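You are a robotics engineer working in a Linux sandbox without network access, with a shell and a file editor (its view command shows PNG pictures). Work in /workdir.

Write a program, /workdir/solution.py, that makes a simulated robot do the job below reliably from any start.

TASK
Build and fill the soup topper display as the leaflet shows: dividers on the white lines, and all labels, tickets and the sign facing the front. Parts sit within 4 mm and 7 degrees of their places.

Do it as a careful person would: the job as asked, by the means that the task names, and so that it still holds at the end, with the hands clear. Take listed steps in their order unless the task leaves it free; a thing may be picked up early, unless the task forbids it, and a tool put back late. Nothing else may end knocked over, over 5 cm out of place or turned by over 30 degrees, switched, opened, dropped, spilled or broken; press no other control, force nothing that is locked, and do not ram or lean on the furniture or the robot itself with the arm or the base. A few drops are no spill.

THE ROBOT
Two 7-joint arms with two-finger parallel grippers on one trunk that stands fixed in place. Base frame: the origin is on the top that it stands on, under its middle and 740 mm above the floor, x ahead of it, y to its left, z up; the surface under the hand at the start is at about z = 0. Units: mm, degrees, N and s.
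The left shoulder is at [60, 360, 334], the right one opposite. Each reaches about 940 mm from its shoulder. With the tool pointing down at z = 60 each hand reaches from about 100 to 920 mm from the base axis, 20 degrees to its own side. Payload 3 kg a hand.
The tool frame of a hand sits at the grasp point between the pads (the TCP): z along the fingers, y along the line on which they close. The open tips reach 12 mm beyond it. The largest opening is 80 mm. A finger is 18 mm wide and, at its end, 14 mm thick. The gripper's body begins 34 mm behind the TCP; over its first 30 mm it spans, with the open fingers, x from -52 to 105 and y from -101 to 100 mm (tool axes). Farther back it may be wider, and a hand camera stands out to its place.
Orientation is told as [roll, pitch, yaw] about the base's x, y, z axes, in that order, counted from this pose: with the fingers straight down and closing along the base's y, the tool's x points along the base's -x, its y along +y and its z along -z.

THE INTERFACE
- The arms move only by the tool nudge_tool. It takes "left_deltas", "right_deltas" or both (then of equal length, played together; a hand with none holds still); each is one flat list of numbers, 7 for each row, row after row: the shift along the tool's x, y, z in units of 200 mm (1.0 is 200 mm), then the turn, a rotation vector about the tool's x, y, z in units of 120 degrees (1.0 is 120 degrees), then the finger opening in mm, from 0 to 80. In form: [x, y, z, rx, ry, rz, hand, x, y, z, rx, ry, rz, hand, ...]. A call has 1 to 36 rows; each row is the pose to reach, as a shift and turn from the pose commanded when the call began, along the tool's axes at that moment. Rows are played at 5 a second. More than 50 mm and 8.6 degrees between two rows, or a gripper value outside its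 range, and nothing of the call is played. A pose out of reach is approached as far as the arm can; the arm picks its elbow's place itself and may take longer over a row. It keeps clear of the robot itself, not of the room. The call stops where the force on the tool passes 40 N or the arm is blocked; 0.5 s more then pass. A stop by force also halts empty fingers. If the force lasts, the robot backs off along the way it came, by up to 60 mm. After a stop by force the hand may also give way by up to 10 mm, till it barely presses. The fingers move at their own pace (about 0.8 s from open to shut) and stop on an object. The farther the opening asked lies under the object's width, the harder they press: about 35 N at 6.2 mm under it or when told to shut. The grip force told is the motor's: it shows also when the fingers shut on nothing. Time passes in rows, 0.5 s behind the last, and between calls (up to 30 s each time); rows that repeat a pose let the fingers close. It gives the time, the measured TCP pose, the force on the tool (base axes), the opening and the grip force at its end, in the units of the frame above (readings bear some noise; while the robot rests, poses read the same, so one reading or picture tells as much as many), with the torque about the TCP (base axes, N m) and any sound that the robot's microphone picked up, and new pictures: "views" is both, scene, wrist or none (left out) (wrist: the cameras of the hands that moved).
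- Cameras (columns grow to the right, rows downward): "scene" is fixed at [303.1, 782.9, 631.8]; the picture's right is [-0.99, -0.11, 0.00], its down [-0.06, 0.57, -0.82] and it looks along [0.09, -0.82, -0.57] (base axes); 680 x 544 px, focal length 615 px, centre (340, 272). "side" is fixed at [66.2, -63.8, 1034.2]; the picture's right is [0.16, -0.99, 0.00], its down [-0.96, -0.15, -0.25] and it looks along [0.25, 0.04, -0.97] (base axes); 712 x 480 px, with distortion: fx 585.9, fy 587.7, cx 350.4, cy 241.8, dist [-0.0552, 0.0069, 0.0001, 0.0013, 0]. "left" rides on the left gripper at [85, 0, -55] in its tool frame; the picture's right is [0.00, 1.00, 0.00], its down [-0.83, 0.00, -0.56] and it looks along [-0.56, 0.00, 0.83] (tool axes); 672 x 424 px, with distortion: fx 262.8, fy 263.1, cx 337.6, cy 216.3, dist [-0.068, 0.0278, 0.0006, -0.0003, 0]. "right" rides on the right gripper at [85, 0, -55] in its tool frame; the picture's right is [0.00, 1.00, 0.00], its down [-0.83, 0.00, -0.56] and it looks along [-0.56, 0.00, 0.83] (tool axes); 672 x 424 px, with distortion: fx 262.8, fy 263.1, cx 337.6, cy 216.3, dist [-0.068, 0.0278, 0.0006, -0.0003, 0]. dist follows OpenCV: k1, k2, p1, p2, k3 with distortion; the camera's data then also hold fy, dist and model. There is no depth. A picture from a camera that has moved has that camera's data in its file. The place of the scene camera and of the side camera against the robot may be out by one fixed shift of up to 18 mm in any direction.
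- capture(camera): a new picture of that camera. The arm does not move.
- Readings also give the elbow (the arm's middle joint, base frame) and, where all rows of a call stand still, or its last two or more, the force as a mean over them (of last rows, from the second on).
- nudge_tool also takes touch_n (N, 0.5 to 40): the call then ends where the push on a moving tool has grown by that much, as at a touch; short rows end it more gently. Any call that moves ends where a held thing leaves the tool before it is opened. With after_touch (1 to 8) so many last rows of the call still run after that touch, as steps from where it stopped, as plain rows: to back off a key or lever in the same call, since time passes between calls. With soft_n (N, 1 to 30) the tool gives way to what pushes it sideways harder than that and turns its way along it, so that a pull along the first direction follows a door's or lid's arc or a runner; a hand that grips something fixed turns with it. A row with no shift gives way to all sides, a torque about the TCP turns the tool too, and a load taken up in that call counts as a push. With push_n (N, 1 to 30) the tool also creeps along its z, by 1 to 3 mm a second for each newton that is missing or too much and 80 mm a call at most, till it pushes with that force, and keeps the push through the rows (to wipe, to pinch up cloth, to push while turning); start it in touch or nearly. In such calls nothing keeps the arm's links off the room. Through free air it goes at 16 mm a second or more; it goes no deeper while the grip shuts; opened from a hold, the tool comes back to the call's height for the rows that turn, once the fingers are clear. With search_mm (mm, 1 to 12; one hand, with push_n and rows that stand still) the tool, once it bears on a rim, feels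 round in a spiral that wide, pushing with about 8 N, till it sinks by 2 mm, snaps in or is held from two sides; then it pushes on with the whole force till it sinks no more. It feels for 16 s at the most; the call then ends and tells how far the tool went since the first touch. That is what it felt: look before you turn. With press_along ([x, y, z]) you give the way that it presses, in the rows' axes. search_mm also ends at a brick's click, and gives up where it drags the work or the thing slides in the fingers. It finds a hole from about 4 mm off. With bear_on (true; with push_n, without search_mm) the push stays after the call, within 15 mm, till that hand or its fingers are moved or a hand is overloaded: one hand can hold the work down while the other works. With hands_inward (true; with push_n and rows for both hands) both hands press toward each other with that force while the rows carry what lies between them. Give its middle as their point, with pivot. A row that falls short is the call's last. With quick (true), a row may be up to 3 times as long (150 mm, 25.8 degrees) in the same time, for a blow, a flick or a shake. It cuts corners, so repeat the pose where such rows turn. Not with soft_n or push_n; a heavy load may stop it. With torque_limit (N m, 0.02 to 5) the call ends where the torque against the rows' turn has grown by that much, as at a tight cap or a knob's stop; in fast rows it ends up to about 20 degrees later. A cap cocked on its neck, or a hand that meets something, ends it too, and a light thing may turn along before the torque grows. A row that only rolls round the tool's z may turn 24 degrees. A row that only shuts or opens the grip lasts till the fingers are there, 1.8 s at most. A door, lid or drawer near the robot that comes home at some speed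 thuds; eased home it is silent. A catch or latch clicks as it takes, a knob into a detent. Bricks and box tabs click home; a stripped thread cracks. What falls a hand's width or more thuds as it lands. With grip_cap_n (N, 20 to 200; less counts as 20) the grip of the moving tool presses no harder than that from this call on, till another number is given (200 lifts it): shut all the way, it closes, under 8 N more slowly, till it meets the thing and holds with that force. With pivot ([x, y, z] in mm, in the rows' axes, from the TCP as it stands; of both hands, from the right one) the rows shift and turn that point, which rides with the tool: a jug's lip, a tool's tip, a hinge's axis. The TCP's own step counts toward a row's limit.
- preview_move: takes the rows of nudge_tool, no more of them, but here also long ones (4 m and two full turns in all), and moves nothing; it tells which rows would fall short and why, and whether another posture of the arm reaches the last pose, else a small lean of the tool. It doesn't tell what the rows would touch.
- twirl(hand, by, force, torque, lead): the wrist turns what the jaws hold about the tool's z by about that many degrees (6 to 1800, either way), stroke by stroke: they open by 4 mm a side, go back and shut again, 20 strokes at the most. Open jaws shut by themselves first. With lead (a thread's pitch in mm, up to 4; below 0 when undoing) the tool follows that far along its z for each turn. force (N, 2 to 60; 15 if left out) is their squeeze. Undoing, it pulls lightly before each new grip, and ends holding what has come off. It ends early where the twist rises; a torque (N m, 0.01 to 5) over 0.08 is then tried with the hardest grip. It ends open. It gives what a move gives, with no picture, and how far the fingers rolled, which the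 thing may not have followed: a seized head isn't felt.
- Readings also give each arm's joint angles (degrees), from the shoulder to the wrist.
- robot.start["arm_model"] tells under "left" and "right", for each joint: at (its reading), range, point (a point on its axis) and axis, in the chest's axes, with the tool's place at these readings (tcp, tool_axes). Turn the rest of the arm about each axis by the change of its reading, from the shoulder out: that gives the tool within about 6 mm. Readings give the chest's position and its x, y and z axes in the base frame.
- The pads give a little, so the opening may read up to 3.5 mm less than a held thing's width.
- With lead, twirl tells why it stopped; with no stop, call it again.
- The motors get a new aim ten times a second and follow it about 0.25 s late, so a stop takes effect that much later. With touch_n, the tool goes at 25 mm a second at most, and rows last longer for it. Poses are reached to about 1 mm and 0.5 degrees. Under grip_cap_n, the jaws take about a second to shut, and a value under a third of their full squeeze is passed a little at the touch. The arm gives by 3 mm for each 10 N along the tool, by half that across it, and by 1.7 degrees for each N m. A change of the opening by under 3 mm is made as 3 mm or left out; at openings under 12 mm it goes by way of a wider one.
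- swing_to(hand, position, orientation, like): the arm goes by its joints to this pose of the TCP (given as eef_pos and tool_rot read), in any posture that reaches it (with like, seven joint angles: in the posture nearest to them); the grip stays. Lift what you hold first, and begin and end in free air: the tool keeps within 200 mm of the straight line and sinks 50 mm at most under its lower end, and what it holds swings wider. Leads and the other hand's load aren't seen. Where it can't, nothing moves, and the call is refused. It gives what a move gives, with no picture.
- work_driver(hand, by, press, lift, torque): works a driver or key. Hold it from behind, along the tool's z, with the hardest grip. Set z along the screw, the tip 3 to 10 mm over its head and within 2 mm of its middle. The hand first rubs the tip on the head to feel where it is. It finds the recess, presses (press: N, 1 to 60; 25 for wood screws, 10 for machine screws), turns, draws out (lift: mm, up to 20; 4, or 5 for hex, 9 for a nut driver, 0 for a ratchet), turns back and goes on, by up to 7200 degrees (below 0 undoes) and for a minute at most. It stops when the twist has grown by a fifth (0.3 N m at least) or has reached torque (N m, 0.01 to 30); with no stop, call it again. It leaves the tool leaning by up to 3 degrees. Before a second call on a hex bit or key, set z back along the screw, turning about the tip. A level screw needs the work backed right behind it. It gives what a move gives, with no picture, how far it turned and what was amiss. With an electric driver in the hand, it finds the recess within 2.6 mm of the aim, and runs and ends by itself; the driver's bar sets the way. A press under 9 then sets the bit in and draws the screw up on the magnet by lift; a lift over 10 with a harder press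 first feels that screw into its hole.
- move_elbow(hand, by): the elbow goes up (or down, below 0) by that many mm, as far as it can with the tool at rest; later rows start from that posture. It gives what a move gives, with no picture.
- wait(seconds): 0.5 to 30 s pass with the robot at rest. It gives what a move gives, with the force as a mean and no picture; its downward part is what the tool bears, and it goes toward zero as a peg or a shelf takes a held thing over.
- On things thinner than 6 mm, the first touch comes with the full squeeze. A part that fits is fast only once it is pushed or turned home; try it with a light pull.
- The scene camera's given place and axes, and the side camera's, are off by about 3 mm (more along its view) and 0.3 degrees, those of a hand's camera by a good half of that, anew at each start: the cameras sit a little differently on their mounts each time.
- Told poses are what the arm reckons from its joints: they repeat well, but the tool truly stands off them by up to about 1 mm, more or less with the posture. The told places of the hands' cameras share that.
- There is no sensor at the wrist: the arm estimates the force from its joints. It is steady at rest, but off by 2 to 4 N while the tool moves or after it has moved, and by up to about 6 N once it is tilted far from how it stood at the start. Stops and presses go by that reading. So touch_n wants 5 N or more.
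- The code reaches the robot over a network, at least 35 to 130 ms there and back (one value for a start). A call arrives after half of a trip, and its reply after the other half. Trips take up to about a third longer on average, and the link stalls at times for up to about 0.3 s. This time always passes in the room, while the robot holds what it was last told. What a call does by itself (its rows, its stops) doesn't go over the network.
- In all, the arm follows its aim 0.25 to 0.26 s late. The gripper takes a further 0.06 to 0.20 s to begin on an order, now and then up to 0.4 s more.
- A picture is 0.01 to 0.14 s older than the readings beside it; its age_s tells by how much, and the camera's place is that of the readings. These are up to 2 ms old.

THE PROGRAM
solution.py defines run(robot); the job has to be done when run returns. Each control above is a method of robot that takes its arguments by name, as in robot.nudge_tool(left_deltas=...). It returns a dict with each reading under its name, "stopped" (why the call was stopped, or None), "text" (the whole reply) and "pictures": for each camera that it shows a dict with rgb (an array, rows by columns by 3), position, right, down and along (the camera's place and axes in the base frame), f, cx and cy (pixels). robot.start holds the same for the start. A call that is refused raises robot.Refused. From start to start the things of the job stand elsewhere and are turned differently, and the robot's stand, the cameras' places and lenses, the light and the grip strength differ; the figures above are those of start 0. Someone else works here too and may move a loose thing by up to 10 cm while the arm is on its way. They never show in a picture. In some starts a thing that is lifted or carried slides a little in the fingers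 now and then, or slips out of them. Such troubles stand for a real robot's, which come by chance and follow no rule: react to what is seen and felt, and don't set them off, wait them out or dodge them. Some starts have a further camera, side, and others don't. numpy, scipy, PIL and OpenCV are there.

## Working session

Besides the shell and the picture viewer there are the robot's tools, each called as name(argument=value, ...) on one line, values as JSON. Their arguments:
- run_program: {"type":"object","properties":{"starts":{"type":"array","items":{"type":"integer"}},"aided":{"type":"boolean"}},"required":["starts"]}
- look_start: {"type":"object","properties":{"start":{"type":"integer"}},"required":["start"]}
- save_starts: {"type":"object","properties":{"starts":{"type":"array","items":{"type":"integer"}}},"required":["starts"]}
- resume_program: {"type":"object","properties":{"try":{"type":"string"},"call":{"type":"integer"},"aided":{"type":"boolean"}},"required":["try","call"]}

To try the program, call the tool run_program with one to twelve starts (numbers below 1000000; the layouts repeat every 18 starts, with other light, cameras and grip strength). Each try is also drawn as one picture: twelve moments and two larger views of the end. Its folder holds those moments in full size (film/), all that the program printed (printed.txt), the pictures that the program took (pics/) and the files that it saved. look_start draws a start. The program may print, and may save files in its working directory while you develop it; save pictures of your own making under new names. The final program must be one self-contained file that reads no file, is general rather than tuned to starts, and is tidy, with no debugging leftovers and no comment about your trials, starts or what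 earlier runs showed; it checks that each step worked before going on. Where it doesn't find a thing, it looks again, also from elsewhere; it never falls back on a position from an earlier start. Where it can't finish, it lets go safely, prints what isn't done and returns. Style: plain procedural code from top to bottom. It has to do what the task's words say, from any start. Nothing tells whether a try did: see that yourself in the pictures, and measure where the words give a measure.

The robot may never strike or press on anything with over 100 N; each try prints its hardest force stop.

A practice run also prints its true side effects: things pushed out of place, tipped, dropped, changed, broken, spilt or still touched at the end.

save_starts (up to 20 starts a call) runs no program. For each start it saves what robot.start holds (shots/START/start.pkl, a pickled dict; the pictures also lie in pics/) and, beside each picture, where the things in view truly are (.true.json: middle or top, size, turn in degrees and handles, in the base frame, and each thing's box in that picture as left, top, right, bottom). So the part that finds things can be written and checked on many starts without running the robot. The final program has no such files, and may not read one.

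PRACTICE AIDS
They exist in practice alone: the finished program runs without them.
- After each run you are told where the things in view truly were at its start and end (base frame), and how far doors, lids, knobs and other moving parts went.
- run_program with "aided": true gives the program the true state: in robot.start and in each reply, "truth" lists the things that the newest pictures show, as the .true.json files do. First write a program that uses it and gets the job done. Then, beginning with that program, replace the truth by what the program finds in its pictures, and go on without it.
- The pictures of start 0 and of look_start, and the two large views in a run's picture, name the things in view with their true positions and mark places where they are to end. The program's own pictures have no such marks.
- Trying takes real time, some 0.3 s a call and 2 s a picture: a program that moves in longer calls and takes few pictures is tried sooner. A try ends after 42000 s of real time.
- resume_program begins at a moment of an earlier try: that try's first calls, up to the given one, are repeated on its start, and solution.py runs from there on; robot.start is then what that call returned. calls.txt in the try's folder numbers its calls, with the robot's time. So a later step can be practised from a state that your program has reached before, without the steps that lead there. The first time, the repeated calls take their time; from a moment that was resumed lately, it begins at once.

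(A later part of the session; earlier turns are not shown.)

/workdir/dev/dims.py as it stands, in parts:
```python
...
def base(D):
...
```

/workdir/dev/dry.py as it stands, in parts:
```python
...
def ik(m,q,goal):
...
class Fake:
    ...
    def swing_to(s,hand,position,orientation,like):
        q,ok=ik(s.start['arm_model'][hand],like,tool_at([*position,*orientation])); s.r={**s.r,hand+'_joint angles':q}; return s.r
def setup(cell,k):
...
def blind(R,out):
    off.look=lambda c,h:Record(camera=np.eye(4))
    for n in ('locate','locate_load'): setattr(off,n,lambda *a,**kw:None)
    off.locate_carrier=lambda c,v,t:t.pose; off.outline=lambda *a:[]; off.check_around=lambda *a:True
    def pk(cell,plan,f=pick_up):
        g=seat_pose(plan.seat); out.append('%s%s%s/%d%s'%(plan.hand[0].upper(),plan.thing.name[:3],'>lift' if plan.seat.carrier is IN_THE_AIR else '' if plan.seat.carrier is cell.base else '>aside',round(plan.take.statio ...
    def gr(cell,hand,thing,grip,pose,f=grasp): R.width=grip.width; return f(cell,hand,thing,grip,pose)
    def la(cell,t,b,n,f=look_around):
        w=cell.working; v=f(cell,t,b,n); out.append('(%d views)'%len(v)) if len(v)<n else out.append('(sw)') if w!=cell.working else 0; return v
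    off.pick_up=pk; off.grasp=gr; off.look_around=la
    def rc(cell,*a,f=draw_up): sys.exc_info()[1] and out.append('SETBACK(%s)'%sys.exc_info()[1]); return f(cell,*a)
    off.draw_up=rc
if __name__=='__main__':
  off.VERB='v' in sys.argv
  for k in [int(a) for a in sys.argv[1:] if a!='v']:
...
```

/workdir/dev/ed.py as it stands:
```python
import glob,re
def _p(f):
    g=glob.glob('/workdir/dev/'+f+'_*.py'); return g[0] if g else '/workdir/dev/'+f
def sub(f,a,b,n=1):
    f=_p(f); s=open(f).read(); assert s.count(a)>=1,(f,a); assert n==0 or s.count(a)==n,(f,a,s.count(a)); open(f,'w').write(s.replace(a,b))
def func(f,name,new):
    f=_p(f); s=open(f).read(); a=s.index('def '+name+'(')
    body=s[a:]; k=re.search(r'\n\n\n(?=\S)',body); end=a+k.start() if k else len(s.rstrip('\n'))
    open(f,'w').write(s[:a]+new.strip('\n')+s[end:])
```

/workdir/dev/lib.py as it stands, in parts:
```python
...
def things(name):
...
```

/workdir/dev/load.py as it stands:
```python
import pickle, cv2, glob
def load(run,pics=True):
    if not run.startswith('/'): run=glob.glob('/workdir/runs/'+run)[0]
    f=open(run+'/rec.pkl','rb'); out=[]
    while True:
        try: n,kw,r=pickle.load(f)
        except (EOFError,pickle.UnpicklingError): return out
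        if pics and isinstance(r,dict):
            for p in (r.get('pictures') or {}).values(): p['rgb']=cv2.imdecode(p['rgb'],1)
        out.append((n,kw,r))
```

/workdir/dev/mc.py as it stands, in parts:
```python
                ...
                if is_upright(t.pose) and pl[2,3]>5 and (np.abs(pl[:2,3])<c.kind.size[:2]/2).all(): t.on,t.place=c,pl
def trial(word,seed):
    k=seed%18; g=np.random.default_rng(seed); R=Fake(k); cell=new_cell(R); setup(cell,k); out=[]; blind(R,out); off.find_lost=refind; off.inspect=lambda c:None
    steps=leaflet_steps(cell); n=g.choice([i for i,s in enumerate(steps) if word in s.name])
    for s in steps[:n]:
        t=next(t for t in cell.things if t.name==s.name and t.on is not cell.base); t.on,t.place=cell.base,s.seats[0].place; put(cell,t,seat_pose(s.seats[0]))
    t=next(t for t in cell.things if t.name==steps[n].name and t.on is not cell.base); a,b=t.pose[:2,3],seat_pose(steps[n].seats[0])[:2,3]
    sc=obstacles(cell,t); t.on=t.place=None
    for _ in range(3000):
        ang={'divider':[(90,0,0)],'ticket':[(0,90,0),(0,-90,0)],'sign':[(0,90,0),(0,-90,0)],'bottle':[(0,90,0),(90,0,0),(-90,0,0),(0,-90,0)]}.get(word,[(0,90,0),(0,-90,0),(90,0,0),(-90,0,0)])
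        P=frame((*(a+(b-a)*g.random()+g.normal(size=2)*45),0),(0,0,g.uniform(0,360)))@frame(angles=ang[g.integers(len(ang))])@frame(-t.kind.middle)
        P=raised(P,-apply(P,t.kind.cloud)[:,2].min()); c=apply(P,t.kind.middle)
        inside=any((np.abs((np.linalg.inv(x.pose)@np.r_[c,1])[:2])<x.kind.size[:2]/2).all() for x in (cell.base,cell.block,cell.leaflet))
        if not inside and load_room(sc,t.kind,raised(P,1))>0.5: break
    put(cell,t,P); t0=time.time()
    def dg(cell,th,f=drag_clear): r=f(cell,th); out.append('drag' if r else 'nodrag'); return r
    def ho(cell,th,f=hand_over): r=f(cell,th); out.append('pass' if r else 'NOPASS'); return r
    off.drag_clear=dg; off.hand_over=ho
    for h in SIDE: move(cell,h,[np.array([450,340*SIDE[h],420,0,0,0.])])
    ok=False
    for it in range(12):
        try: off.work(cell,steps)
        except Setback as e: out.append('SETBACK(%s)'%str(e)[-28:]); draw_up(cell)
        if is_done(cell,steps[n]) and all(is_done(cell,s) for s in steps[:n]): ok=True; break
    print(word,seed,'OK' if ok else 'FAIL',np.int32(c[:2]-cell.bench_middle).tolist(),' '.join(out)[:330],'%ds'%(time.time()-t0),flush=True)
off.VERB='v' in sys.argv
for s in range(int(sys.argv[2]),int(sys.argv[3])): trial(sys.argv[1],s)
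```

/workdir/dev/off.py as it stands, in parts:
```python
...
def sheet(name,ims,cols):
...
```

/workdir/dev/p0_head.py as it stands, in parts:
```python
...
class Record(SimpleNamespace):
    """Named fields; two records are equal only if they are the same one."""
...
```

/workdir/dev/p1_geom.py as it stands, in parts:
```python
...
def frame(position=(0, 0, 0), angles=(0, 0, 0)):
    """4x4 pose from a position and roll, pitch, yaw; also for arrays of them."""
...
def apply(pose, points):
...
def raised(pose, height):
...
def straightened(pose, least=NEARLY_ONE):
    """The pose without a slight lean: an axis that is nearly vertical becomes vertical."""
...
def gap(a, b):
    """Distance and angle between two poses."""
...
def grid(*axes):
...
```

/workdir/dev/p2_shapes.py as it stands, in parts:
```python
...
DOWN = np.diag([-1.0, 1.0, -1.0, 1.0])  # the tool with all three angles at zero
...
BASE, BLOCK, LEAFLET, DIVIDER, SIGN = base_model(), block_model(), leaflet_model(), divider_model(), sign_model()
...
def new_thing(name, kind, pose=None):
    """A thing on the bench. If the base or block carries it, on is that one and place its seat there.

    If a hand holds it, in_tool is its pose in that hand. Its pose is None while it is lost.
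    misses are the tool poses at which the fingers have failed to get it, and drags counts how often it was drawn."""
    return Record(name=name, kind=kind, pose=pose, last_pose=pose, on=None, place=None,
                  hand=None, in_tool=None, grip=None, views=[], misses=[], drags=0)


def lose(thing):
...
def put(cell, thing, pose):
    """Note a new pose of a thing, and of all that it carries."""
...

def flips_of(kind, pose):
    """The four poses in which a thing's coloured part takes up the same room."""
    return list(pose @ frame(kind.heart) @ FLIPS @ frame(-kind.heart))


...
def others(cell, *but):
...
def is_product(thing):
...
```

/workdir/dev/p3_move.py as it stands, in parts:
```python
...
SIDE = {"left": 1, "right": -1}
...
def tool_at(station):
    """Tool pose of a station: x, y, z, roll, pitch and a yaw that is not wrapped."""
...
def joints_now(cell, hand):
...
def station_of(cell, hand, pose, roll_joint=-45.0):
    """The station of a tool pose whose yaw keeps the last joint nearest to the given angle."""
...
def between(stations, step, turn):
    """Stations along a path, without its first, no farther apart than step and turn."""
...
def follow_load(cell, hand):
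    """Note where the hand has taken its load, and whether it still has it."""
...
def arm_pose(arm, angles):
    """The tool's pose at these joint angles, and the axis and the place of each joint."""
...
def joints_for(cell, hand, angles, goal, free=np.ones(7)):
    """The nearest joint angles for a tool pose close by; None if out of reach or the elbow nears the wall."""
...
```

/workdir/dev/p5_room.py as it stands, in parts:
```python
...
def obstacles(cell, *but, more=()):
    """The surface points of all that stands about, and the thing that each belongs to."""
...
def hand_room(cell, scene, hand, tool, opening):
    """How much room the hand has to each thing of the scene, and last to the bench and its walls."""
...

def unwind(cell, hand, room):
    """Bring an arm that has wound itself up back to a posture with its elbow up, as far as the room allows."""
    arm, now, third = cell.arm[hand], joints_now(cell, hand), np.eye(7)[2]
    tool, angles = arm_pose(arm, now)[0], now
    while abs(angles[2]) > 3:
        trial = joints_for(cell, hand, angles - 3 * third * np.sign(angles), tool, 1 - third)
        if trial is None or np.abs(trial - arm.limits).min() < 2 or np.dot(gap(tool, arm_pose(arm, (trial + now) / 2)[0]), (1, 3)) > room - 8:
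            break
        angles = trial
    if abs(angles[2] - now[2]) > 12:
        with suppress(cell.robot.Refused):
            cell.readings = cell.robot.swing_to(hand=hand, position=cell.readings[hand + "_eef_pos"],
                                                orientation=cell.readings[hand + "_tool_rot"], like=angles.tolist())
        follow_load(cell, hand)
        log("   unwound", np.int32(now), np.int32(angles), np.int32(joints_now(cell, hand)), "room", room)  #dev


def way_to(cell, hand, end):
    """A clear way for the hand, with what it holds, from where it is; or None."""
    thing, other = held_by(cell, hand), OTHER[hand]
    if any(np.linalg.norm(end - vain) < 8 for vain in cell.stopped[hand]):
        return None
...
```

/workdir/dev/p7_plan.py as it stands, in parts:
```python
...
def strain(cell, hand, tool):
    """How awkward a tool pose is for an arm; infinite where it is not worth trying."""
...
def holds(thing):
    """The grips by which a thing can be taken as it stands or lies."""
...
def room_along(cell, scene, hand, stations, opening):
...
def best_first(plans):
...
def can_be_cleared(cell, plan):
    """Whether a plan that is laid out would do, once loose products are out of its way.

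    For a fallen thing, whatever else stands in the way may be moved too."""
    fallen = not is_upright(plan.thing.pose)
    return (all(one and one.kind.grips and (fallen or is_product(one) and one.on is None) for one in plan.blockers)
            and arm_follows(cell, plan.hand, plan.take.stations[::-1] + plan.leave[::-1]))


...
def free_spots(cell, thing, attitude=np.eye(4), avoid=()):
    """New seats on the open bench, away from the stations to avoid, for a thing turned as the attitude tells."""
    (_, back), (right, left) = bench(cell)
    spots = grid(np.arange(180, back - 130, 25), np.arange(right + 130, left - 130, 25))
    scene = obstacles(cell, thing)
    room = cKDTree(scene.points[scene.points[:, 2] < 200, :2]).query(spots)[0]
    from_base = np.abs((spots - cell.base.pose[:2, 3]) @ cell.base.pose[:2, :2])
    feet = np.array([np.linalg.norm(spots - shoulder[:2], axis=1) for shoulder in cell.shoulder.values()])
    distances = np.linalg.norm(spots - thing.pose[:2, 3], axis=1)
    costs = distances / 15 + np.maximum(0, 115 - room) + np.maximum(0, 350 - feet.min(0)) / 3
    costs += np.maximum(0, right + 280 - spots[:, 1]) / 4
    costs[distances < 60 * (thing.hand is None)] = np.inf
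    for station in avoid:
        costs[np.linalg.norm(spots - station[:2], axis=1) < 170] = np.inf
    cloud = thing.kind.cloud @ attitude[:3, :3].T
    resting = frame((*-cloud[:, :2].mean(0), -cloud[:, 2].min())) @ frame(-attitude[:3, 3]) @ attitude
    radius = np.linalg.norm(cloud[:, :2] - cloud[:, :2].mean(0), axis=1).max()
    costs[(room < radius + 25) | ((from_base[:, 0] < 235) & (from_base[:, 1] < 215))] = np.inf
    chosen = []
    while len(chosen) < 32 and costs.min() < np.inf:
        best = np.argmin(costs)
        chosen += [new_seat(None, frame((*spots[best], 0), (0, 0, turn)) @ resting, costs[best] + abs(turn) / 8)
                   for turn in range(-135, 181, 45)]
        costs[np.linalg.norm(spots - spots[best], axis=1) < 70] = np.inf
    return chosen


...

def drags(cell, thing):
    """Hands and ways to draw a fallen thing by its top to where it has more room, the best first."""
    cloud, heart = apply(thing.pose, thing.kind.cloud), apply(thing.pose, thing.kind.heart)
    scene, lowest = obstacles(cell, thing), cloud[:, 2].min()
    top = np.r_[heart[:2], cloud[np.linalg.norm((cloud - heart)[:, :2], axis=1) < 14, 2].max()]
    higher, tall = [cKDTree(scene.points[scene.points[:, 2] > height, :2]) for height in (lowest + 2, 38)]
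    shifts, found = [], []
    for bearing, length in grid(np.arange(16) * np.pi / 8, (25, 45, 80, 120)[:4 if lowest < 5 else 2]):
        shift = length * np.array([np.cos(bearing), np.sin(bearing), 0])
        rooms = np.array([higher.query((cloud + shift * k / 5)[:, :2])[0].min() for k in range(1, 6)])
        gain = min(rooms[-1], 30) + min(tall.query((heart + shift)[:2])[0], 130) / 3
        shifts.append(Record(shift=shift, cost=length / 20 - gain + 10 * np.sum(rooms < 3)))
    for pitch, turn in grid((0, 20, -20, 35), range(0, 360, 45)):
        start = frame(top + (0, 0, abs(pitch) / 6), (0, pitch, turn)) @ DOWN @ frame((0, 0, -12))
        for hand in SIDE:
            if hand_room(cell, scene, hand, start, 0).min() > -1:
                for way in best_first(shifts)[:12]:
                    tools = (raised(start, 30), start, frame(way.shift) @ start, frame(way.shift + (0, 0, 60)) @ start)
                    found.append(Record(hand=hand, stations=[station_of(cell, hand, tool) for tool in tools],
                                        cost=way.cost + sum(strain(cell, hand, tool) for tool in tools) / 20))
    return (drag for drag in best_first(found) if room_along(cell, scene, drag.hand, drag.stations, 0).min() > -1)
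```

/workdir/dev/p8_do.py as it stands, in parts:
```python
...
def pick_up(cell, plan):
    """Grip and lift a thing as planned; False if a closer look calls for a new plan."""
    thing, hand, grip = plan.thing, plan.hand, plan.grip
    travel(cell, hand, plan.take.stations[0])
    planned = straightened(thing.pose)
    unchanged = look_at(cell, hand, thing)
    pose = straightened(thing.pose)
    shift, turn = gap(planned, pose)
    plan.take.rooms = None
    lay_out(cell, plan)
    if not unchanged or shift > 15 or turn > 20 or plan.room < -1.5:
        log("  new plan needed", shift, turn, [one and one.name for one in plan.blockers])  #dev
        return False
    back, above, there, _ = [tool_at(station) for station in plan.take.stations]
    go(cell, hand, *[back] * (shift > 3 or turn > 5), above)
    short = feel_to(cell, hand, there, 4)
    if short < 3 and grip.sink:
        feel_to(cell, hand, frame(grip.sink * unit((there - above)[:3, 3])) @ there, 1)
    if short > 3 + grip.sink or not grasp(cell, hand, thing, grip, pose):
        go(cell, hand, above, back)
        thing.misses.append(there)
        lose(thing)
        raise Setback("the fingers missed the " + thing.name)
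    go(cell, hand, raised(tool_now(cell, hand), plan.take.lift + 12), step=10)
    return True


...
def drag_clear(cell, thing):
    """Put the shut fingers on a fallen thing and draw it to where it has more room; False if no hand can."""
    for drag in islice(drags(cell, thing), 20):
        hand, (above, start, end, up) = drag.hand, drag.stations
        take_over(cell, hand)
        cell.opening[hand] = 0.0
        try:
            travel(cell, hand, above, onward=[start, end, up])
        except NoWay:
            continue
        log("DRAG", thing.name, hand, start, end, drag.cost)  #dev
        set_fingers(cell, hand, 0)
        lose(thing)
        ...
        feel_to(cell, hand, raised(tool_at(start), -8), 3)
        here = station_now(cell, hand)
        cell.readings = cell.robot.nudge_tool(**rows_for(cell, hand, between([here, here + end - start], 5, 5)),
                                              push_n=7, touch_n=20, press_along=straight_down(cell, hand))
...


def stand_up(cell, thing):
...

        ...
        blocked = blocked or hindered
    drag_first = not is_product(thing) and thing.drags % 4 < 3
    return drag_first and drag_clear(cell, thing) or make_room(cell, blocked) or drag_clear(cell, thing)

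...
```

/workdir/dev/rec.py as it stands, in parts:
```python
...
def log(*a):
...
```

```bash
cd /workdir/dev && python3 - <<'EOF'
s=open('mc.py').read()
s=s.replace("    put(cell,t,P); t0=time.time()\n","    put(cell,t,P); t0=time.time()\n    if 'p' in sys.argv: return top(cell,t,seed)\n")
s=s.replace("def trial(","""def top(cell,t,seed):
    im=np.full((420,480,3),255,np.uint8); sc=obstacles(cell); o=np.argsort(sc.points[:,2])
    for p,w in zip(sc.points[o],sc.owners[o]):
        q=p[:2]-cell.bench_middle; z=min(p[2],150)/150
        cv2.circle(im,(int(240-q[1]*.65),int(210-q[0]*.65)),1,(0,0,255) if sc.things[w] is t else (int(200*(1-z)),int(200*(1-z)**3),int(200*(1-z)**6)),-1)
    cv2.putText(im,str(seed),(5,20),0,.7,(0,0,0)); return im
def trial(""")
s=s[:s.index("for s in range(int")]+"""S=[int(x) for x in sys.argv[2].split(',')] if ',' in sys.argv[2] else range(int(sys.argv[2]),int(sys.argv[3]))
ims=[trial(sys.argv[1],s) for s in S]
if 'p' in sys.argv: sheet('a',ims,3)
"""
open('mc.py','w').write(s)
EOF
rm -f ../view/a.png; python3 mc.py divider 1,12,13 p;  timeout 100 python3 mc.py divider 2 3 v 2>&1 | sed 's/\.0\b//g; s/, /,/g' | cut -c1-170 | head -20
```

```text
STAND UP divider
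  try divider right [437.2,161.1,13.5,0,0,26.8] [437.2,161.1,163.5,0,0,26.8] width 38 cost 124.4 room 0.5
  gripped 38 0 [0,0,0]
   arm cannot follow left [369.4,305.4,329.3] [44,-71,-33,172,-51,59,-41] 575.9
   arm cannot follow left [369.4,354,335.5] [37,-74,-32,173,-55,62,-32] 561.9
  PASS divider right [435.5,-6,216.7,57,0,0] [364.5,6,223.3,33,0,-180]
  gripped 4 0.1 [0,0,0]
  put away divider [368,-64,12] 0
  put away divider [368,-64,12] 0
  put away divider [358.2,244.3,10] 0.1
   unwound [84,-11,-34,152,54,18,-181] [51,-8,-1,151,62,23,-187] [51,-8,-1,151,62,23,-187] room 30
    off aim [0,-0,0,-0,-0,-0]
  lowered: short -1.5 lateral [0,0] [0,0,0] 4
STEP divider [0,-72] 0 
   arm cannot follow left [358.2,244.3,41] [-94,-18,133,163,64,13,11] 195.9
   arm cannot follow left [358.2,244.3,41] [-27,13,39,164,-8,11,54] 367.5
aside: crouton carton [367,-137,0]
  try crouton carton left [367,-137,84,0,0,-77] [555,363,84,0,0,-0] width 52 cost 36 room 12.1
   unwound [-104,8,114,166,-25,18,69] [-89,20,93,164,-51,26,87] [-90,18,95,164,-48,24,84] room 15
   arm cannot follow left [379,258.3,140] [-105,26,111,164,-47,35,84] 499.9
```

View /workdir/view/a.png

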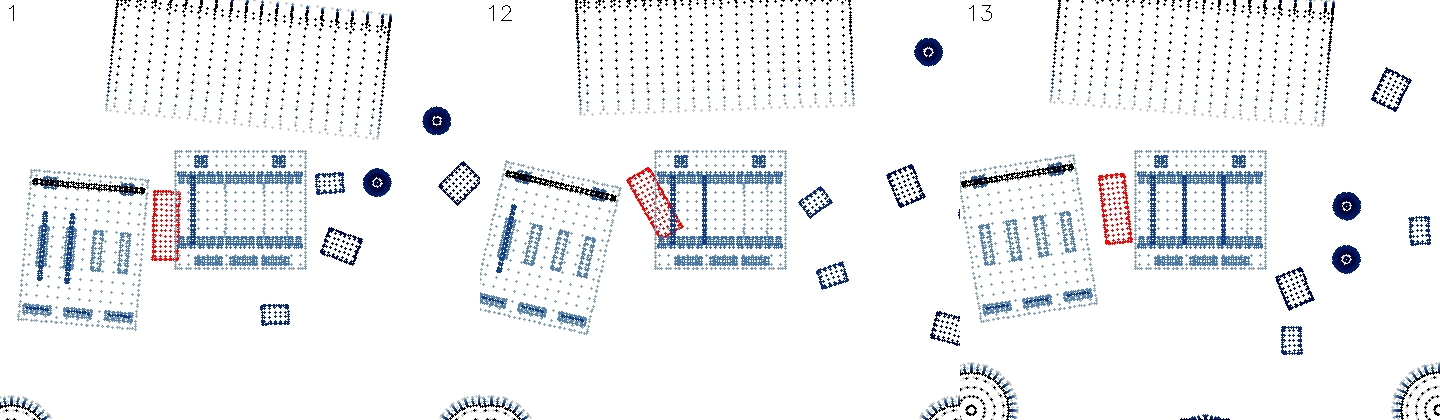

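```bash
cd /workdir/dev && python3 - <<'EOF'
s=open('mc.py').read()
s=s.replace("inside=any((np.abs((np.linalg.inv(x.pose)@np.r_[c,1])[:2])<x.kind.size[:2]/2).all() for x in (cell.base,cell.block,cell.leaflet))","inside=any((np.abs(apply(np.linalg.inv(x.pose)@P,t.kind.cloud)[:,:2])<x.kind.size[:2]/2).all(1).any() for x in others(cell,t))")
open('mc.py','w').write(s)
EOF
timeout 100 python3 mc.py divider 13 14 v 2>&1 | sed 's/\.0\b//g; s/, /,/g' | grep -v "dragged\|STAND" | cut -c1-170 | head -20
```

```text
DRAG divider right [369.6,138.3,16,0,0,90] [346.5,147.9,16,0,0,90] -36
DRAG divider right [346.5,147.9,16,0,0,90] [371.5,147.9,16,0,0,90] -36
DRAG divider right [371.5,147.9,16,0,0,90] [396.5,147.9,16,0,0,90] -36.2
aside: sign [421,288.8,10]
DRAG divider right [396.5,147.9,16,0,0,90] [371.5,147.9,16,0,0,90] -36
DRAG divider right [371.5,147.9,16,0,0,90] [396.5,147.9,16,0,0,90] -36.2
DRAG divider right [396.5,147.9,16,0,0,90] [371.5,147.9,16,0,0,90] -36
DRAG divider right [371.5,147.9,16,0,0,90] [396.5,147.9,16,0,0,90] -36.2
aside: sign [421,288.8,10]
DRAG divider right [396.5,147.9,16,0,0,90] [371.5,147.9,16,0,0,90] -36
DRAG divider right [371.5,147.9,16,0,0,90] [396.5,147.9,16,0,0,90] -36.2
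DRAG divider right [396.5,147.9,16,0,0,90] [371.5,147.9,16,0,0,90] -36
DRAG divider right [371.5,147.9,16,0,0,90] [396.5,147.9,16,0,0,90] -36.2
aside: sign [421,288.8,10]
DRAG divider right [396.5,147.9,16,0,0,90] [371.5,147.9,16,0,0,90] -36
divider 13 FAIL [1,130] drag drag drag drag drag drag drag drag drag drag drag drag 50s
```

```bash
cd /workdir/dev && cat > e1.py <<'EOF'
from ed import *
func('p7','drags','''def drags(cell, thing):
    """Hands and ways to draw a fallen thing by its top to where the fingers have more room for it, the best first."""
    kind, scene = thing.kind, obstacles(cell, thing)
    cloud, heart = apply(thing.pose, kind.cloud), apply(thing.pose, kind.heart)
    top, lowest = np.r_[heart[:2], cloud[np.linalg.norm((cloud - heart)[:, :2], axis=1) < 14, 2].max()], cloud[:, 2].min()
    flat = frame((*heart[:2], 0)) @ resting(kind, straightened(thing.pose, 0))
    pinches = [(flat @ grip.pose, grip.width + grip.spare) for grip in holds(Record(kind=kind, pose=flat))]
    pinches = [(tool, opening) for tool, opening in pinches if tool[2, 2] < -0.99][:12]
    higher, shifts, found = cKDTree(scene.points[scene.points[:, 2] > lowest + 2, :2]), [], []
    for bearing, length in grid(np.arange(24) * np.pi / 12, (25, 45, 80, 120, 160, 200)[:6 if lowest < 5 else 2]):
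        shift = length * np.array([np.cos(bearing), np.sin(bearing), 0])
        bumps = sum(higher.query((cloud + shift * k / length)[:, :2])[0].min() < 3 for k in np.arange(length, 10, -15))
        rooms = [hand_room(cell, scene, "left", frame(shift) @ tool, opening)[:-1].min() for tool, opening in pinches]
        shifts.append(Record(shift=shift, cost=length / 25 + 8 * bumps - 2 * np.clip([*rooms, 0], -15, 8).mean()))
    for pitch, turn in grid((0, 20, -20, 35), range(0, 360, 30)):
        start = frame(top + (0, 0, abs(pitch) / 6), (0, pitch, turn)) @ DOWN @ frame((0, 0, -12))
        for hand in SIDE:
            if hand_room(cell, scene, hand, start, 0).min() > -1:
                for way in best_first(shifts)[:24]:
                    tools = (raised(start, 30), start, frame(way.shift) @ start, frame(way.shift + (0, 0, 60)) @ start)
                    found.append(Record(hand=hand, stations=[station_of(cell, hand, tool) for tool in tools],
                                        cost=way.cost + sum(strain(cell, hand, tool) for tool in tools) / 30))
    return (drag for drag in best_first(found) if room_along(cell, scene, drag.hand, drag.stations, 0).min() > -1)
''')
sub('p7','''    cloud = thing.kind.cloud @ attitude[:3, :3].T
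    resting = frame((*-cloud[:, :2].mean(0), -cloud[:, 2].min())) @ frame(-attitude[:3, 3]) @ attitude
    radius = np.linalg.norm(cloud[:, :2] - cloud[:, :2].mean(0), axis=1).max()
''','''    attitude = resting(thing.kind, attitude)
    radius = np.linalg.norm(apply(attitude, thing.kind.cloud)[:, :2], axis=1).max()
''')
sub('p7','(0, 0, turn)) @ resting,','(0, 0, turn)) @ attitude,')
sub('p2','''def flips_of(''','''def resting(kind, pose):
    """The pose moved, without a turn, to lie on the bench with its coloured part over the origin."""
    return frame((*-apply(pose, kind.heart)[:2], -apply(pose, kind.cloud)[:, 2].min())) @ pose


def flips_of(''')
sub('p7','''    return (all(one and one.kind.grips and (fallen or is_product(one) and one.on is None) for one in plan.blockers)
''','''    return (all(one and (is_product(one) and (fallen or one.on is None) or fallen and one.kind is DIVIDER)
                for one in plan.blockers)
''')
sub('p7','For a fallen thing, whatever else stands in the way may be moved too.','For a fallen thing, products and dividers may also be taken off the base.')
sub('p8','between([here, here + end - start], 5, 5)','between([here, here + end - start], 6, 5)')
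EOF
python3 e1.py; export OMP_NUM_THREADS=1; (timeout 560 python3 mc.py divider 0 12 > /tmp/a.txt 2>&1 & timeout 560 python3 mc.py divider 12 24 > /tmp/b.txt 2>&1; wait); cat /tmp/a.txt /tmp/b.txt | cut -c1-200
```

```text
divider 0 OK [-33, 134] drag Rdiv>lift/0 pass Ldiv/0 12s
divider 1 OK [-202, 67] Rdiv>lift/0 pass 6s
divider 2 OK [0, 166] drag Rdiv>lift/0 pass Lcro>aside/0 Ldiv/0 11s
divider 3 OK [-140, 47] Ldiv>lift/0 pass 2s
   (no truth for crouton carton )
divider 4 FAIL [72, 235] nodrag nodrag SETBACK(n divider cannot be taken up) nodrag nodrag SETBACK(n divider cannot be taken up) nodrag nodrag SETBACK(n divider cannot be taken up) nodrag nodrag SETBA
divider 5 OK [-56, 141] drag Rdiv>lift/0 pass Rdiv/0 12s
divider 6 FAIL [-142, 70] Ldiv>lift/0 pass SETBACK(e divider cannot be set down) NOPASS SETBACK(e divider cannot be set down) NOPASS SETBACK(e divider cannot be set down) NOPASS SETBACK(e divider cann
divider 7 OK [11, 374] Ldiv>lift/0 pass 4s
divider 8 OK [-78, 123] Rdiv>lift/0 pass Ldiv/10 5s
divider 9 OK [-17, 147] drag Rdiv>lift/0 pass Ldiv/0 9s
divider 10 OK [-13, 176] drag Rdiv>lift/0 pass 10s
divider 11 OK [-50, 161] Rdiv>lift/0 pass Rdiv/0 9s
divider 12 OK [-113, 31] drag Ldiv>lift/0 pass Rdiv/0 11s
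divider 13 OK [1, 130] drag Rdiv>lift/0 pass 11s
   (out of reach left [435  41 257] (2, [23, -50, -9, 174, -14, 26, -79]) )
   (out of reach left [370  -7 123] (5, [164, -6, -122, 137, 123, -2, -209]) )
divider 14 OK [-142, 13] Rdiv>lift/0 pass Rdiv/10 4s
divider 15 OK [-90, -126] drag drag drag Lchi>aside/0 Ldiv>lift/0 pass 24s
divider 16 OK [-36, -156] Rdiv>lift/0 pass Ldiv/0 5s
divider 17 OK [-156, 111] Rdiv>lift/0 pass Ldiv/10 6s
divider 18 FAIL [-15, -134] drag Rdiv>aside/20 SETBACK(room to set the divider down) NOPASS SETBACK(e divider cannot be set down) NOPASS SETBACK(e divider cannot be set down) NOPASS SETBACK(e divider 
divider 19 OK [-150, 112] Rdiv>lift/0 pass Ldiv/10 7s
divider 20 FAIL [-51, 125] drag drag drag drag drag drag drag drag drag drag drag drag 78s
divider 21 OK [-119, 85] drag drag drag Lher>aside/10 Lcro>aside/0 Ldiv>lift/0 pass Rdiv/0 28s
   (no truth for crouton carton )
divider 22 OK [-105, 385] Rdiv>lift/20 pass 4s
divider 23 OK [-34, 149] Rdiv>lift/0 pass Rdiv/0 6s
```

```bash
cd /workdir/dev; export OMP_NUM_THREADS=1; rm -f ../view/a.png; python3 mc.py divider 4,6,18,20,15,21 p; for s in 6 18 20; do echo == $s; timeout 40 python3 -u mc.py divider $s, v 2>&1 | sed 's/\.0\b//g; s/, /,/g' | grep -v "dragged\|STAND" | cut -c1-150 | head -16; done 2>&1 | head -5;  sed -i "s/for x in sys.argv\[2\].split(',')\]/for x in sys.argv[2].split(',') if x]/" mc.py;  for s in 6 18 20; do echo == $s; timeout 40 python3 -u mc.py divider $s, v 2>&1 | sed 's/\.0\b//g; s/, /,/g' | grep -v "dragged\|STAND" | cut -c1-150 | head -14; done
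```

```text
   (no truth for crouton carton )
== 6
Traceback (most recent call last):
  File "/workdir/dev/mc.py",line 42,in <module>
    S=[int(x) for x in sys.argv[2].split(',')] if ',' in sys.argv[2] else range(int(sys.argv[2]),int(sys.argv[3]))
       ~~~^^^
== 6
  try divider left [240.6,15.1,13.5,0,0,-43.1] [240.6,15.1,163.5,0,0,-43.1] width 38 cost 169.7 room 0.5
  gripped 38 0.1 [0,0,0]
   arm cannot follow right [406.3,-126.6,294.6] [71,-38,-52,171,-16,-3,-117] -527.9
   arm cannot follow right [411.9,-143.9,368.2] [55,-46,-31,167,-9,12,-109] -530
   arm cannot follow right [470.6,-109.3,284.3] [95,-40,-74,159,-8,-1,-136] -538
   arm cannot follow right [470.6,-109.3,354.3] [82,-41,-57,156,0,9,-137] -540.9
   arm cannot follow right [390,-69.4,275.9] [90,-38,-60,163,0,8,-144] -523
   arm cannot follow right [396.5,-89.5,359.5] [69,-41,-36,160,3,21,-132] -527.9
  PASS divider left [496.5,13.9,210.7,-40.9,20.7,22.2] [463.5,-13.9,229.3,-45,0,180]
  gripped 4 0.1 [0,0,0]
  put away divider [368,-114,12] 21
   unwound [129,-15,-92,140,62,23,-201] [117,-15,-80,142,59,23,-198] [129,-14,-92,140,63,24,-202] room 30
   arm cannot follow right [450.1,-33,201.3] [164,98,-112,141,58,74,-101] -221.5
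  put away divider [368,-78,12] 21
== 18
DRAG divider right [352.7,-122.6,18.6,0,20,90] [376.8,-129,18.6,0,20,90] 17.1
  try divider right [331.3,-140.1,15.9,0,20,8.7] [384.5,-318.9,15.9,0,20,8.7] width 38 cost 105.1 room 0
  gripped 38 0 [0,0,0]
  put away divider [430,-331,2] 25.2
  put away divider [416.6,-325.4,2] 30.8
  put away divider [443.4,-325.4,2] 30.8
  put away divider [411,-312,2] 36.4
  put away divider [449,-312,2] 36.4
  put away divider [443.4,-298.6,2] 42.1
  put away divider [430,-293,2] 47.7
  put away divider [430,-406,2] 48.8
  put away divider [416.6,-400.4,2] 54.4
  put away divider [443.4,-400.4,2] 54.4
  put away divider [411,-387,2] 60
== 20
DRAG divider right [316.9,133.7,16,0,0,90] [341,140.1,16,0,0,90] 14.8
DRAG divider right [341,140.1,16,0,0,90] [366,140.1,16,0,0,90] 14.8
DRAG divider right [366,140.1,16,0,0,90] [341,140.1,16,0,0,90] 14.8
DRAG divider right [341,140.1,16,0,0,90] [366,140.1,16,0,0,90] 14.8
DRAG divider right [366,140.1,16,0,0,90] [341,140.1,16,0,0,90] 14.8
```

View /workdir/view/a.png

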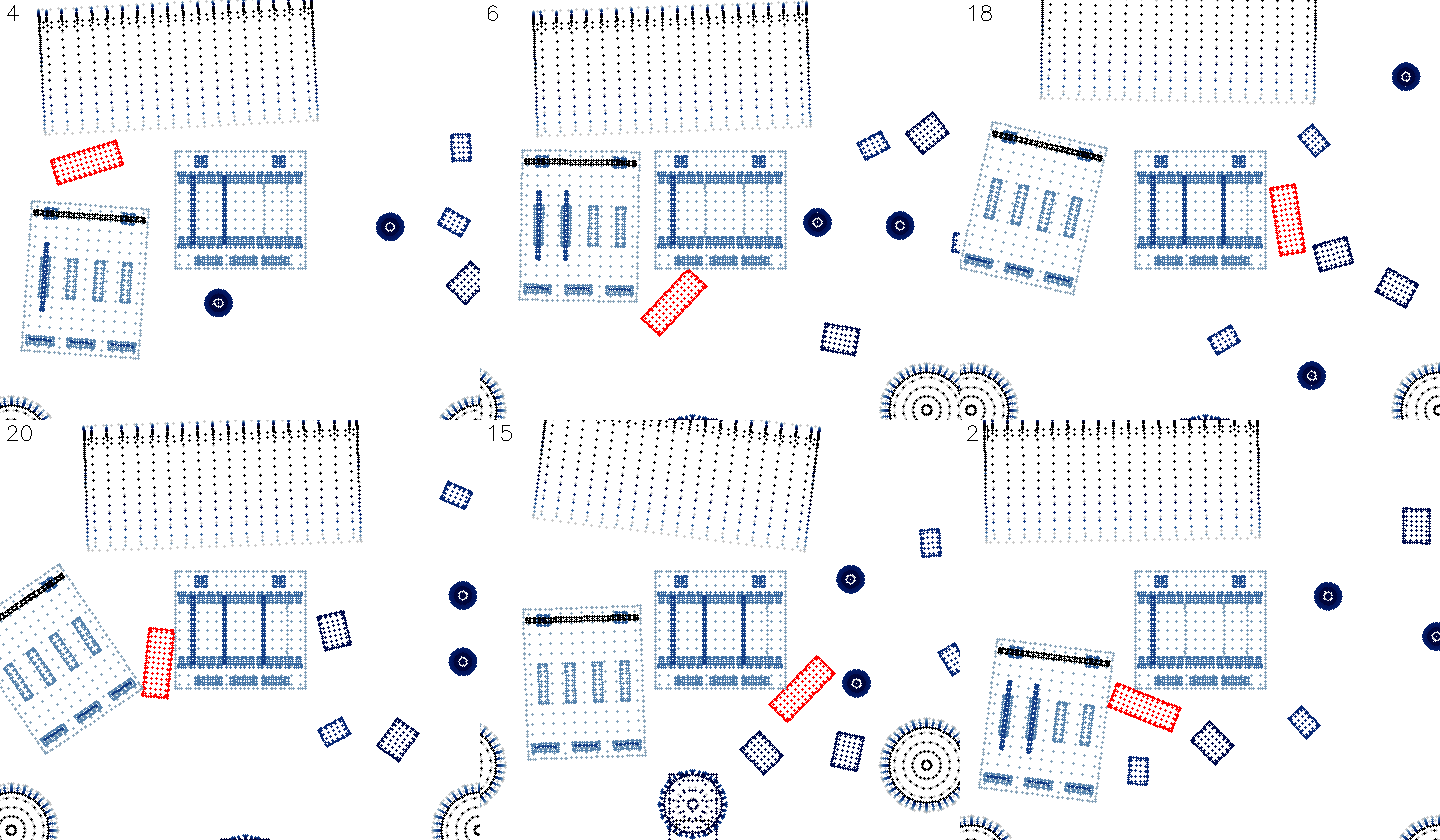

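```bash
cd /workdir; cat dev/posture.py; grep -h "unwound" runs/01[4-7]*/log.txt | sed 's/\.0\b//g; s/, /,/g' | shuf -n 14 --random-source=solution.py | cut -c1-140
```

```text
import sys,numpy as np
from load import load
R=[r for r in load(sys.argv[1],False)[1:] if not r[0].startswith('snap') and isinstance(r[2],dict)]
for i in range(int(sys.argv[2]),int(sys.argv[3])+1):
    n,kw,r=R[i-1]
    if n in('nudge_tool','swing_to','move_elbow'):
        h=kw.get('hand') or ('left' if 'left_deltas' in kw else 'right')
        if len(kw.get(h+'_deltas',[0]*99))//7>8: print(i,h,*[np.int32(np.round(r[h+k])).tolist() for k in('_eef_pos','_tool_rot','_joint angles','_elbow')])
[276]    unwound [81,2,-27,143,-5,45,-201] [66,2,-12,143,-6,45,-200] (0.6164414002968943,0.09999999999291025)
[476]    unwound [28,0,22,139,15,41,80] [28,0,22,139,15,41,80] (0,0.10000000000748885)
[439]    unwound [23,33,29,106,-10,36,-44] [40,29,11,106,6,36,-55] (0.28284271247460296,0.15553896241546616)
[419]    unwound [0,-3,49,142,19,41,75] [0,-3,49,142,19,41,75] (0.0999999999999659,1.2074182697257333e-06)
[297]    unwound [-25,-29,-21,131,-10,76,-1] [-50,-26,0,131,0,75,-10] [-49,-26,-1,131,0,75,-10] room 30
[131]    unwound [27,-20,-29,112,-9,85,0] [-6,-17,-1,112,0,84,-7] (0.5099019513592717,0.2451625925797198)
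[398]    unwound [37,-22,-37,112,-13,86,3] [-6,-17,-1,112,0,84,-7] [-6,-17,-1,112,0,84,-7] room 30
[356]    unwound [20,-17,-28,110,-8,85,-6] [-11,-15,-1,110,0,84,-13] [-11,-15,-2,110,0,84,-13] room 30
[73]    unwound [42,42,24,96,-22,46,90] [59,35,4,96,-3,47,79] (0.72801098892803,0.3162277298902611)
[246]    unwound [42,-14,-29,120,0,101,15] [0,-12,8,120,5,102,7] (0.22360679774995357,0.14142134726121763)
[959]    unwound [25,-18,-32,110,-10,85,-5] [-10,-15,-2,110,0,84,-12] [-10,-15,-2,110,0,84,-12] room 30
[388]    unwound [37,-1,22,145,-18,40,113] [58,-1,1,145,-18,40,114] [37,-1,22,145,-18,40,113] room 30
[279]    unwound [76,-17,-31,164,-29,20,32] [5,-22,55,163,40,22,-16] (0.3316624790355404,0.3253594732111869)
[103]    unwound [80,2,-26,143,-5,45,-201] [65,2,-11,143,-6,45,-201] (0.14142135623730648,0)
```

```bash
cd /workdir/dev && cat > e1.py <<'EOF'
from ed import *
func('p5','unwind','''def unwind(cell, hand, room):
    """Bring an arm that has wound itself up back to a posture with its elbow up, in swings that the room allows."""
    arm, third = cell.arm[hand], np.eye(7)[2]
    for _ in range(4):
        now = joints_now(cell, hand)
        tool, angles = arm_pose(arm, now)[0], now
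        while abs(angles[2]) > 3:
            trial = joints_for(cell, hand, angles - 3 * third * np.sign(angles), tool, 1 - third)
            if (trial is None or np.abs(trial - arm.limits).min() < min(2, np.abs(now - arm.limits).min())
                    or np.dot(gap(tool, arm_pose(arm, (trial + now) / 2)[0]), (1, 3)) > room - 8):
                break
            angles = trial
        if abs(angles[2] - now[2]) > 12:
            with suppress(cell.robot.Refused):
                cell.readings = cell.robot.swing_to(hand=hand, position=cell.readings[hand + "_eef_pos"],
                                                    orientation=cell.readings[hand + "_tool_rot"], like=angles.tolist())
            follow_load(cell, hand)
            log("   unwound", np.int32(now), np.int32(angles), np.int32(joints_now(cell, hand)), "room", room)  #dev
        if abs(joints_now(cell, hand)[2] - now[2]) < 6:
            break
''')
sub('p7','''        shifts.append(Record(shift=shift, cost=length / 25 + 8 * bumps - 2 * np.clip([*rooms, 0], -15, 8).mean()))''',
'''        gain = 2 * np.clip([*rooms, 0], -15, 8).mean() + 25 * (max(rooms, default=0) > 2)
        again = any(np.linalg.norm((heart + shift - place)[:2]) < 40 for place in thing.drawn_from)
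        shifts.append(Record(shift=shift, cost=length / 25 + 8 * bumps + 30 * again - gain))''')
sub('p7','best_first(shifts)[:24]','best_first(shifts)[:48]')
sub('p8','''        lose(thing)
        thing.misses, thing.drags, thing.last_pose = [], thing.drags + 1, frame(end[:3] - start[:3]) @ thing.last_pose
''','''        lose(thing)
        thing.drawn_from.append(start[:3])
        thing.misses, thing.last_pose = [], frame(end[:3] - start[:3]) @ thing.last_pose
''')
sub('p8','thing.drags % 4 < 3','len(thing.drawn_from) % 3 < 2')
sub('p2','drags=0)','drawn_from=[])')
sub('p2','and drags counts how often it was drawn.','drawn_from the places of its drags.')
sub('dry.py',"q,ok=ik(s.start['arm_model'][hand],like,tool_at([*position,*orientation])); s.r={**s.r,hand+'_joint angles':q}","s.r={**s.r,hand+'_joint angles':np.array(like)}")
sub('dry.py',"    off.draw_up=rc\n","    off.draw_up=rc\n    off.feel_to=lambda c,h,t,step,force=7,f=feel_to: 0 if step==1 else f(c,h,t,step,force)\n")
EOF
python3 e1.py; export OMP_NUM_THREADS=1; (timeout 570 python3 mc.py divider 6,18,20,15,21,24,25,26,27,28,29,30,31,32,33,34,35 > /tmp/a.txt 2>&1 & timeout 570 python3 mc.py ticket 0 18 > /tmp/b.txt 2>&1; wait); cat /tmp/a.txt /tmp/b.txt | grep -v "no truth" | cut -c1-160
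```

```text
divider 6 FAIL [-142, 70] Ldiv>lift/0 pass SETBACK(e divider cannot be set down) NOPASS SETBACK(e divider cannot be set down) NOPASS SETBACK(e divider cannot be
divider 18 OK [-15, -134] drag Rdiv>aside/20 Rdiv>lift/0 pass 16s
divider 20 OK [-51, 125] drag Rdiv>lift/0 pass Lcro>aside/0 Ldiv/0 15s
divider 15 OK [-90, -126] drag drag Lchi>aside/0 Ldiv>lift/0 pass 19s
divider 21 OK [-119, 85] drag drag Lcro>aside/0 Ldiv>lift/0 pass Rdiv/0 21s
divider 24 OK [-149, 42] Rdiv>lift/0 pass Ldiv/0 4s
divider 25 OK [-107, 131] drag Rdiv>lift/0 pass Ldiv/10 12s
divider 26 OK [82, 263] drag Ldiv>lift/0 pass 9s
divider 27 OK [18, 155] Rdiv>lift/0 pass Ldiv/0 7s
divider 28 FAIL [-52, 144] Rdiv>lift/30 pass SETBACK(clear way for the right hand) SETBACK(clear way for the right hand) SETBACK(clear way for the right hand) S
divider 29 FAIL [89, 230] nodrag nodrag SETBACK(n divider cannot be taken up) nodrag nodrag SETBACK(n divider cannot be taken up) nodrag nodrag SETBACK(n divide
divider 30 OK [-43, 139] drag Ldiv>lift/0 pass Rdiv/10 11s
divider 31 OK [23, 146] drag drag Rdiv>lift/0 pass Rdiv/0 17s
divider 32 OK [78, 220] drag Ldiv>lift/0 pass 7s
divider 33 OK [-125, 37] drag drag drag drag drag drag drag drag drag drag Rdiv>lift/20 pass 69s
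divider 34 OK [69, 128] Ldiv>lift/20 pass Rdiv/0 3s
divider 35 OK [-123, 120] Ldiv>lift/20 pass Rdiv/10 4s
ticket 0 OK [-119, 69] drag Rred>lift/30 pass Rred/0 4s
ticket 1 OK [-202, -133] Lgre>aside/0 Lgre>lift/30 pass Rgre/10 4s
ticket 2 OK [-127, 113] drag Rred>lift/30 pass Rred/0 5s
ticket 3 OK [-263, 115] Rred>lift/30 pass Lcro>aside/0 Lred/20 3s
ticket 4 OK [-125, 81] drag Rred>lift/40 pass Rred/-10e 4s
   (out of reach left [370 416 385] (9, [12, -58, 15, 174, 39, 28, -117]) )
ticket 5 OK [-118, 100] Lred>aside/20 Lred>aside/0 Lred>aside/0 Lred>lift/30 pass Rred/0 5s
ticket 6 OK [-222, 118] Lgre>lift/30 pass Rgre/0 2s
ticket 7 OK [-82, 126] drag Rred>lift/30 pass Rred/0 5s
ticket 8 OK [-141, 34] drag Rred>lift/40 pass Rred/0 4s
ticket 9 OK [-187, 193] Rgre>lift/30 pass Rgre/-20 2s
ticket 10 OK [-128, 59] Lred>lift/30 pass Rred/0 2s
ticket 11 OK [-66, 145] drag Ryel>lift/40 pass Lyel/0 4s
ticket 12 OK [-164, 150] Rgre>lift/40 pass Rgre/0 2s
ticket 13 OK [-138, 59] drag Lred>lift/40 pass Rred/0 4s
ticket 14 OK [-203, 82] Lyel>lift/30 pass Ryel/0e 2s
ticket 15 FAIL [-161, 23] nodrag nodrag SETBACK(ed ticket cannot be taken up) nodrag nodrag SETBACK(ed ticket cannot be taken up) nodrag nodrag SETBACK(ed ticke
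ticket 16 FAIL [-164, 173] drag Rgre>lift/30 pass SETBACK(clear way for the right hand) SETBACK(clear way for the right hand) SETBACK(clear way for the right ha
ticket 17 OK [-221, 156] Lred>lift/30 pass Rred/20 2s
```

```bash
cd /workdir/dev; export OMP_NUM_THREADS=1; for s in "divider 28," "ticket 16," "divider 6,"; do echo == $s; timeout 40 python3 -u mc.py $s v 2>&1 | sed 's/\.0\b//g; s/, /,/g' | grep -A7 "PASS" | cut -c1-150 | head -8; done; rm -f ../view/a.png; python3 mc.py ticket 15, p
```

```text
== divider 28,
  PASS divider right [384.1,-17.9,224.5,-57,0,180] [415.9,17.9,215.5,-29.4,15.8,25.8]
  gripped 4 0 [0,0,0]
   arm cannot follow right [423.7,-177.1,322.2] [-140,20,159,140,-164,-21,57] -416.7
   arm cannot follow right [389.6,-76,248.2] [-68,41,84,146,-128,-9,-29] -529.9
   arm cannot follow right [423.7,-177.1,322.2] [-140,20,159,140,-164,-21,57] -416.7
   arm cannot follow right [389.6,-76,248.2] [-68,41,84,146,-128,-9,-29] -529.9
   arm cannot follow right [423.7,-177.1,322.2] [-140,20,159,140,-164,-21,57] -416.7
   arm cannot follow right [389.6,-76,248.2] [-68,41,84,146,-128,-9,-29] -529.9
== ticket 16,
  PASS green ticket right [477,-9.8,217.3,-53.2,-8.3,143.8] [483,9.8,222.7,-35.4,-43.3,-74]
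  gripped 32 0.1 [0,0,0]
   arm cannot follow right [465.7,-83.5,272.5] [-94,14,124,162,-5,-20,-92] -383
   arm cannot follow right [456.4,-113.1,242.9] [-113,4,163,151,82,-18,-140] -324.8
   arm cannot follow right [465.7,-83.5,272.5] [-94,14,124,162,-5,-20,-92] -383
   arm cannot follow right [456.4,-113.1,242.9] [-113,4,163,151,82,-18,-140] -324.8
   arm cannot follow right [465.7,-83.5,272.5] [-94,14,124,162,-5,-20,-92] -383
   arm cannot follow right [456.4,-113.1,242.9] [-113,4,163,151,82,-18,-140] -324.8
== divider 6,
  PASS divider left [496.5,15.7,212.4,-40.9,20.7,22.2] [463.5,-15.7,227.6,-45,-0,180]
  gripped 4 0.1 [0,0,0]
  put away divider [368,-114,12] 21
   arm cannot follow right [446.7,-39.1,192.9] [164,-99,164,6,164,-33,-209] -538.9
  put away divider [368,-78,12] 21
  put away divider [368,-78,12] 21
   arm cannot follow right [443.4,-33.5,186] [160,-20,-102,142,87,-33,-177] -327.3
  put away divider [368,-18,12] 21
```

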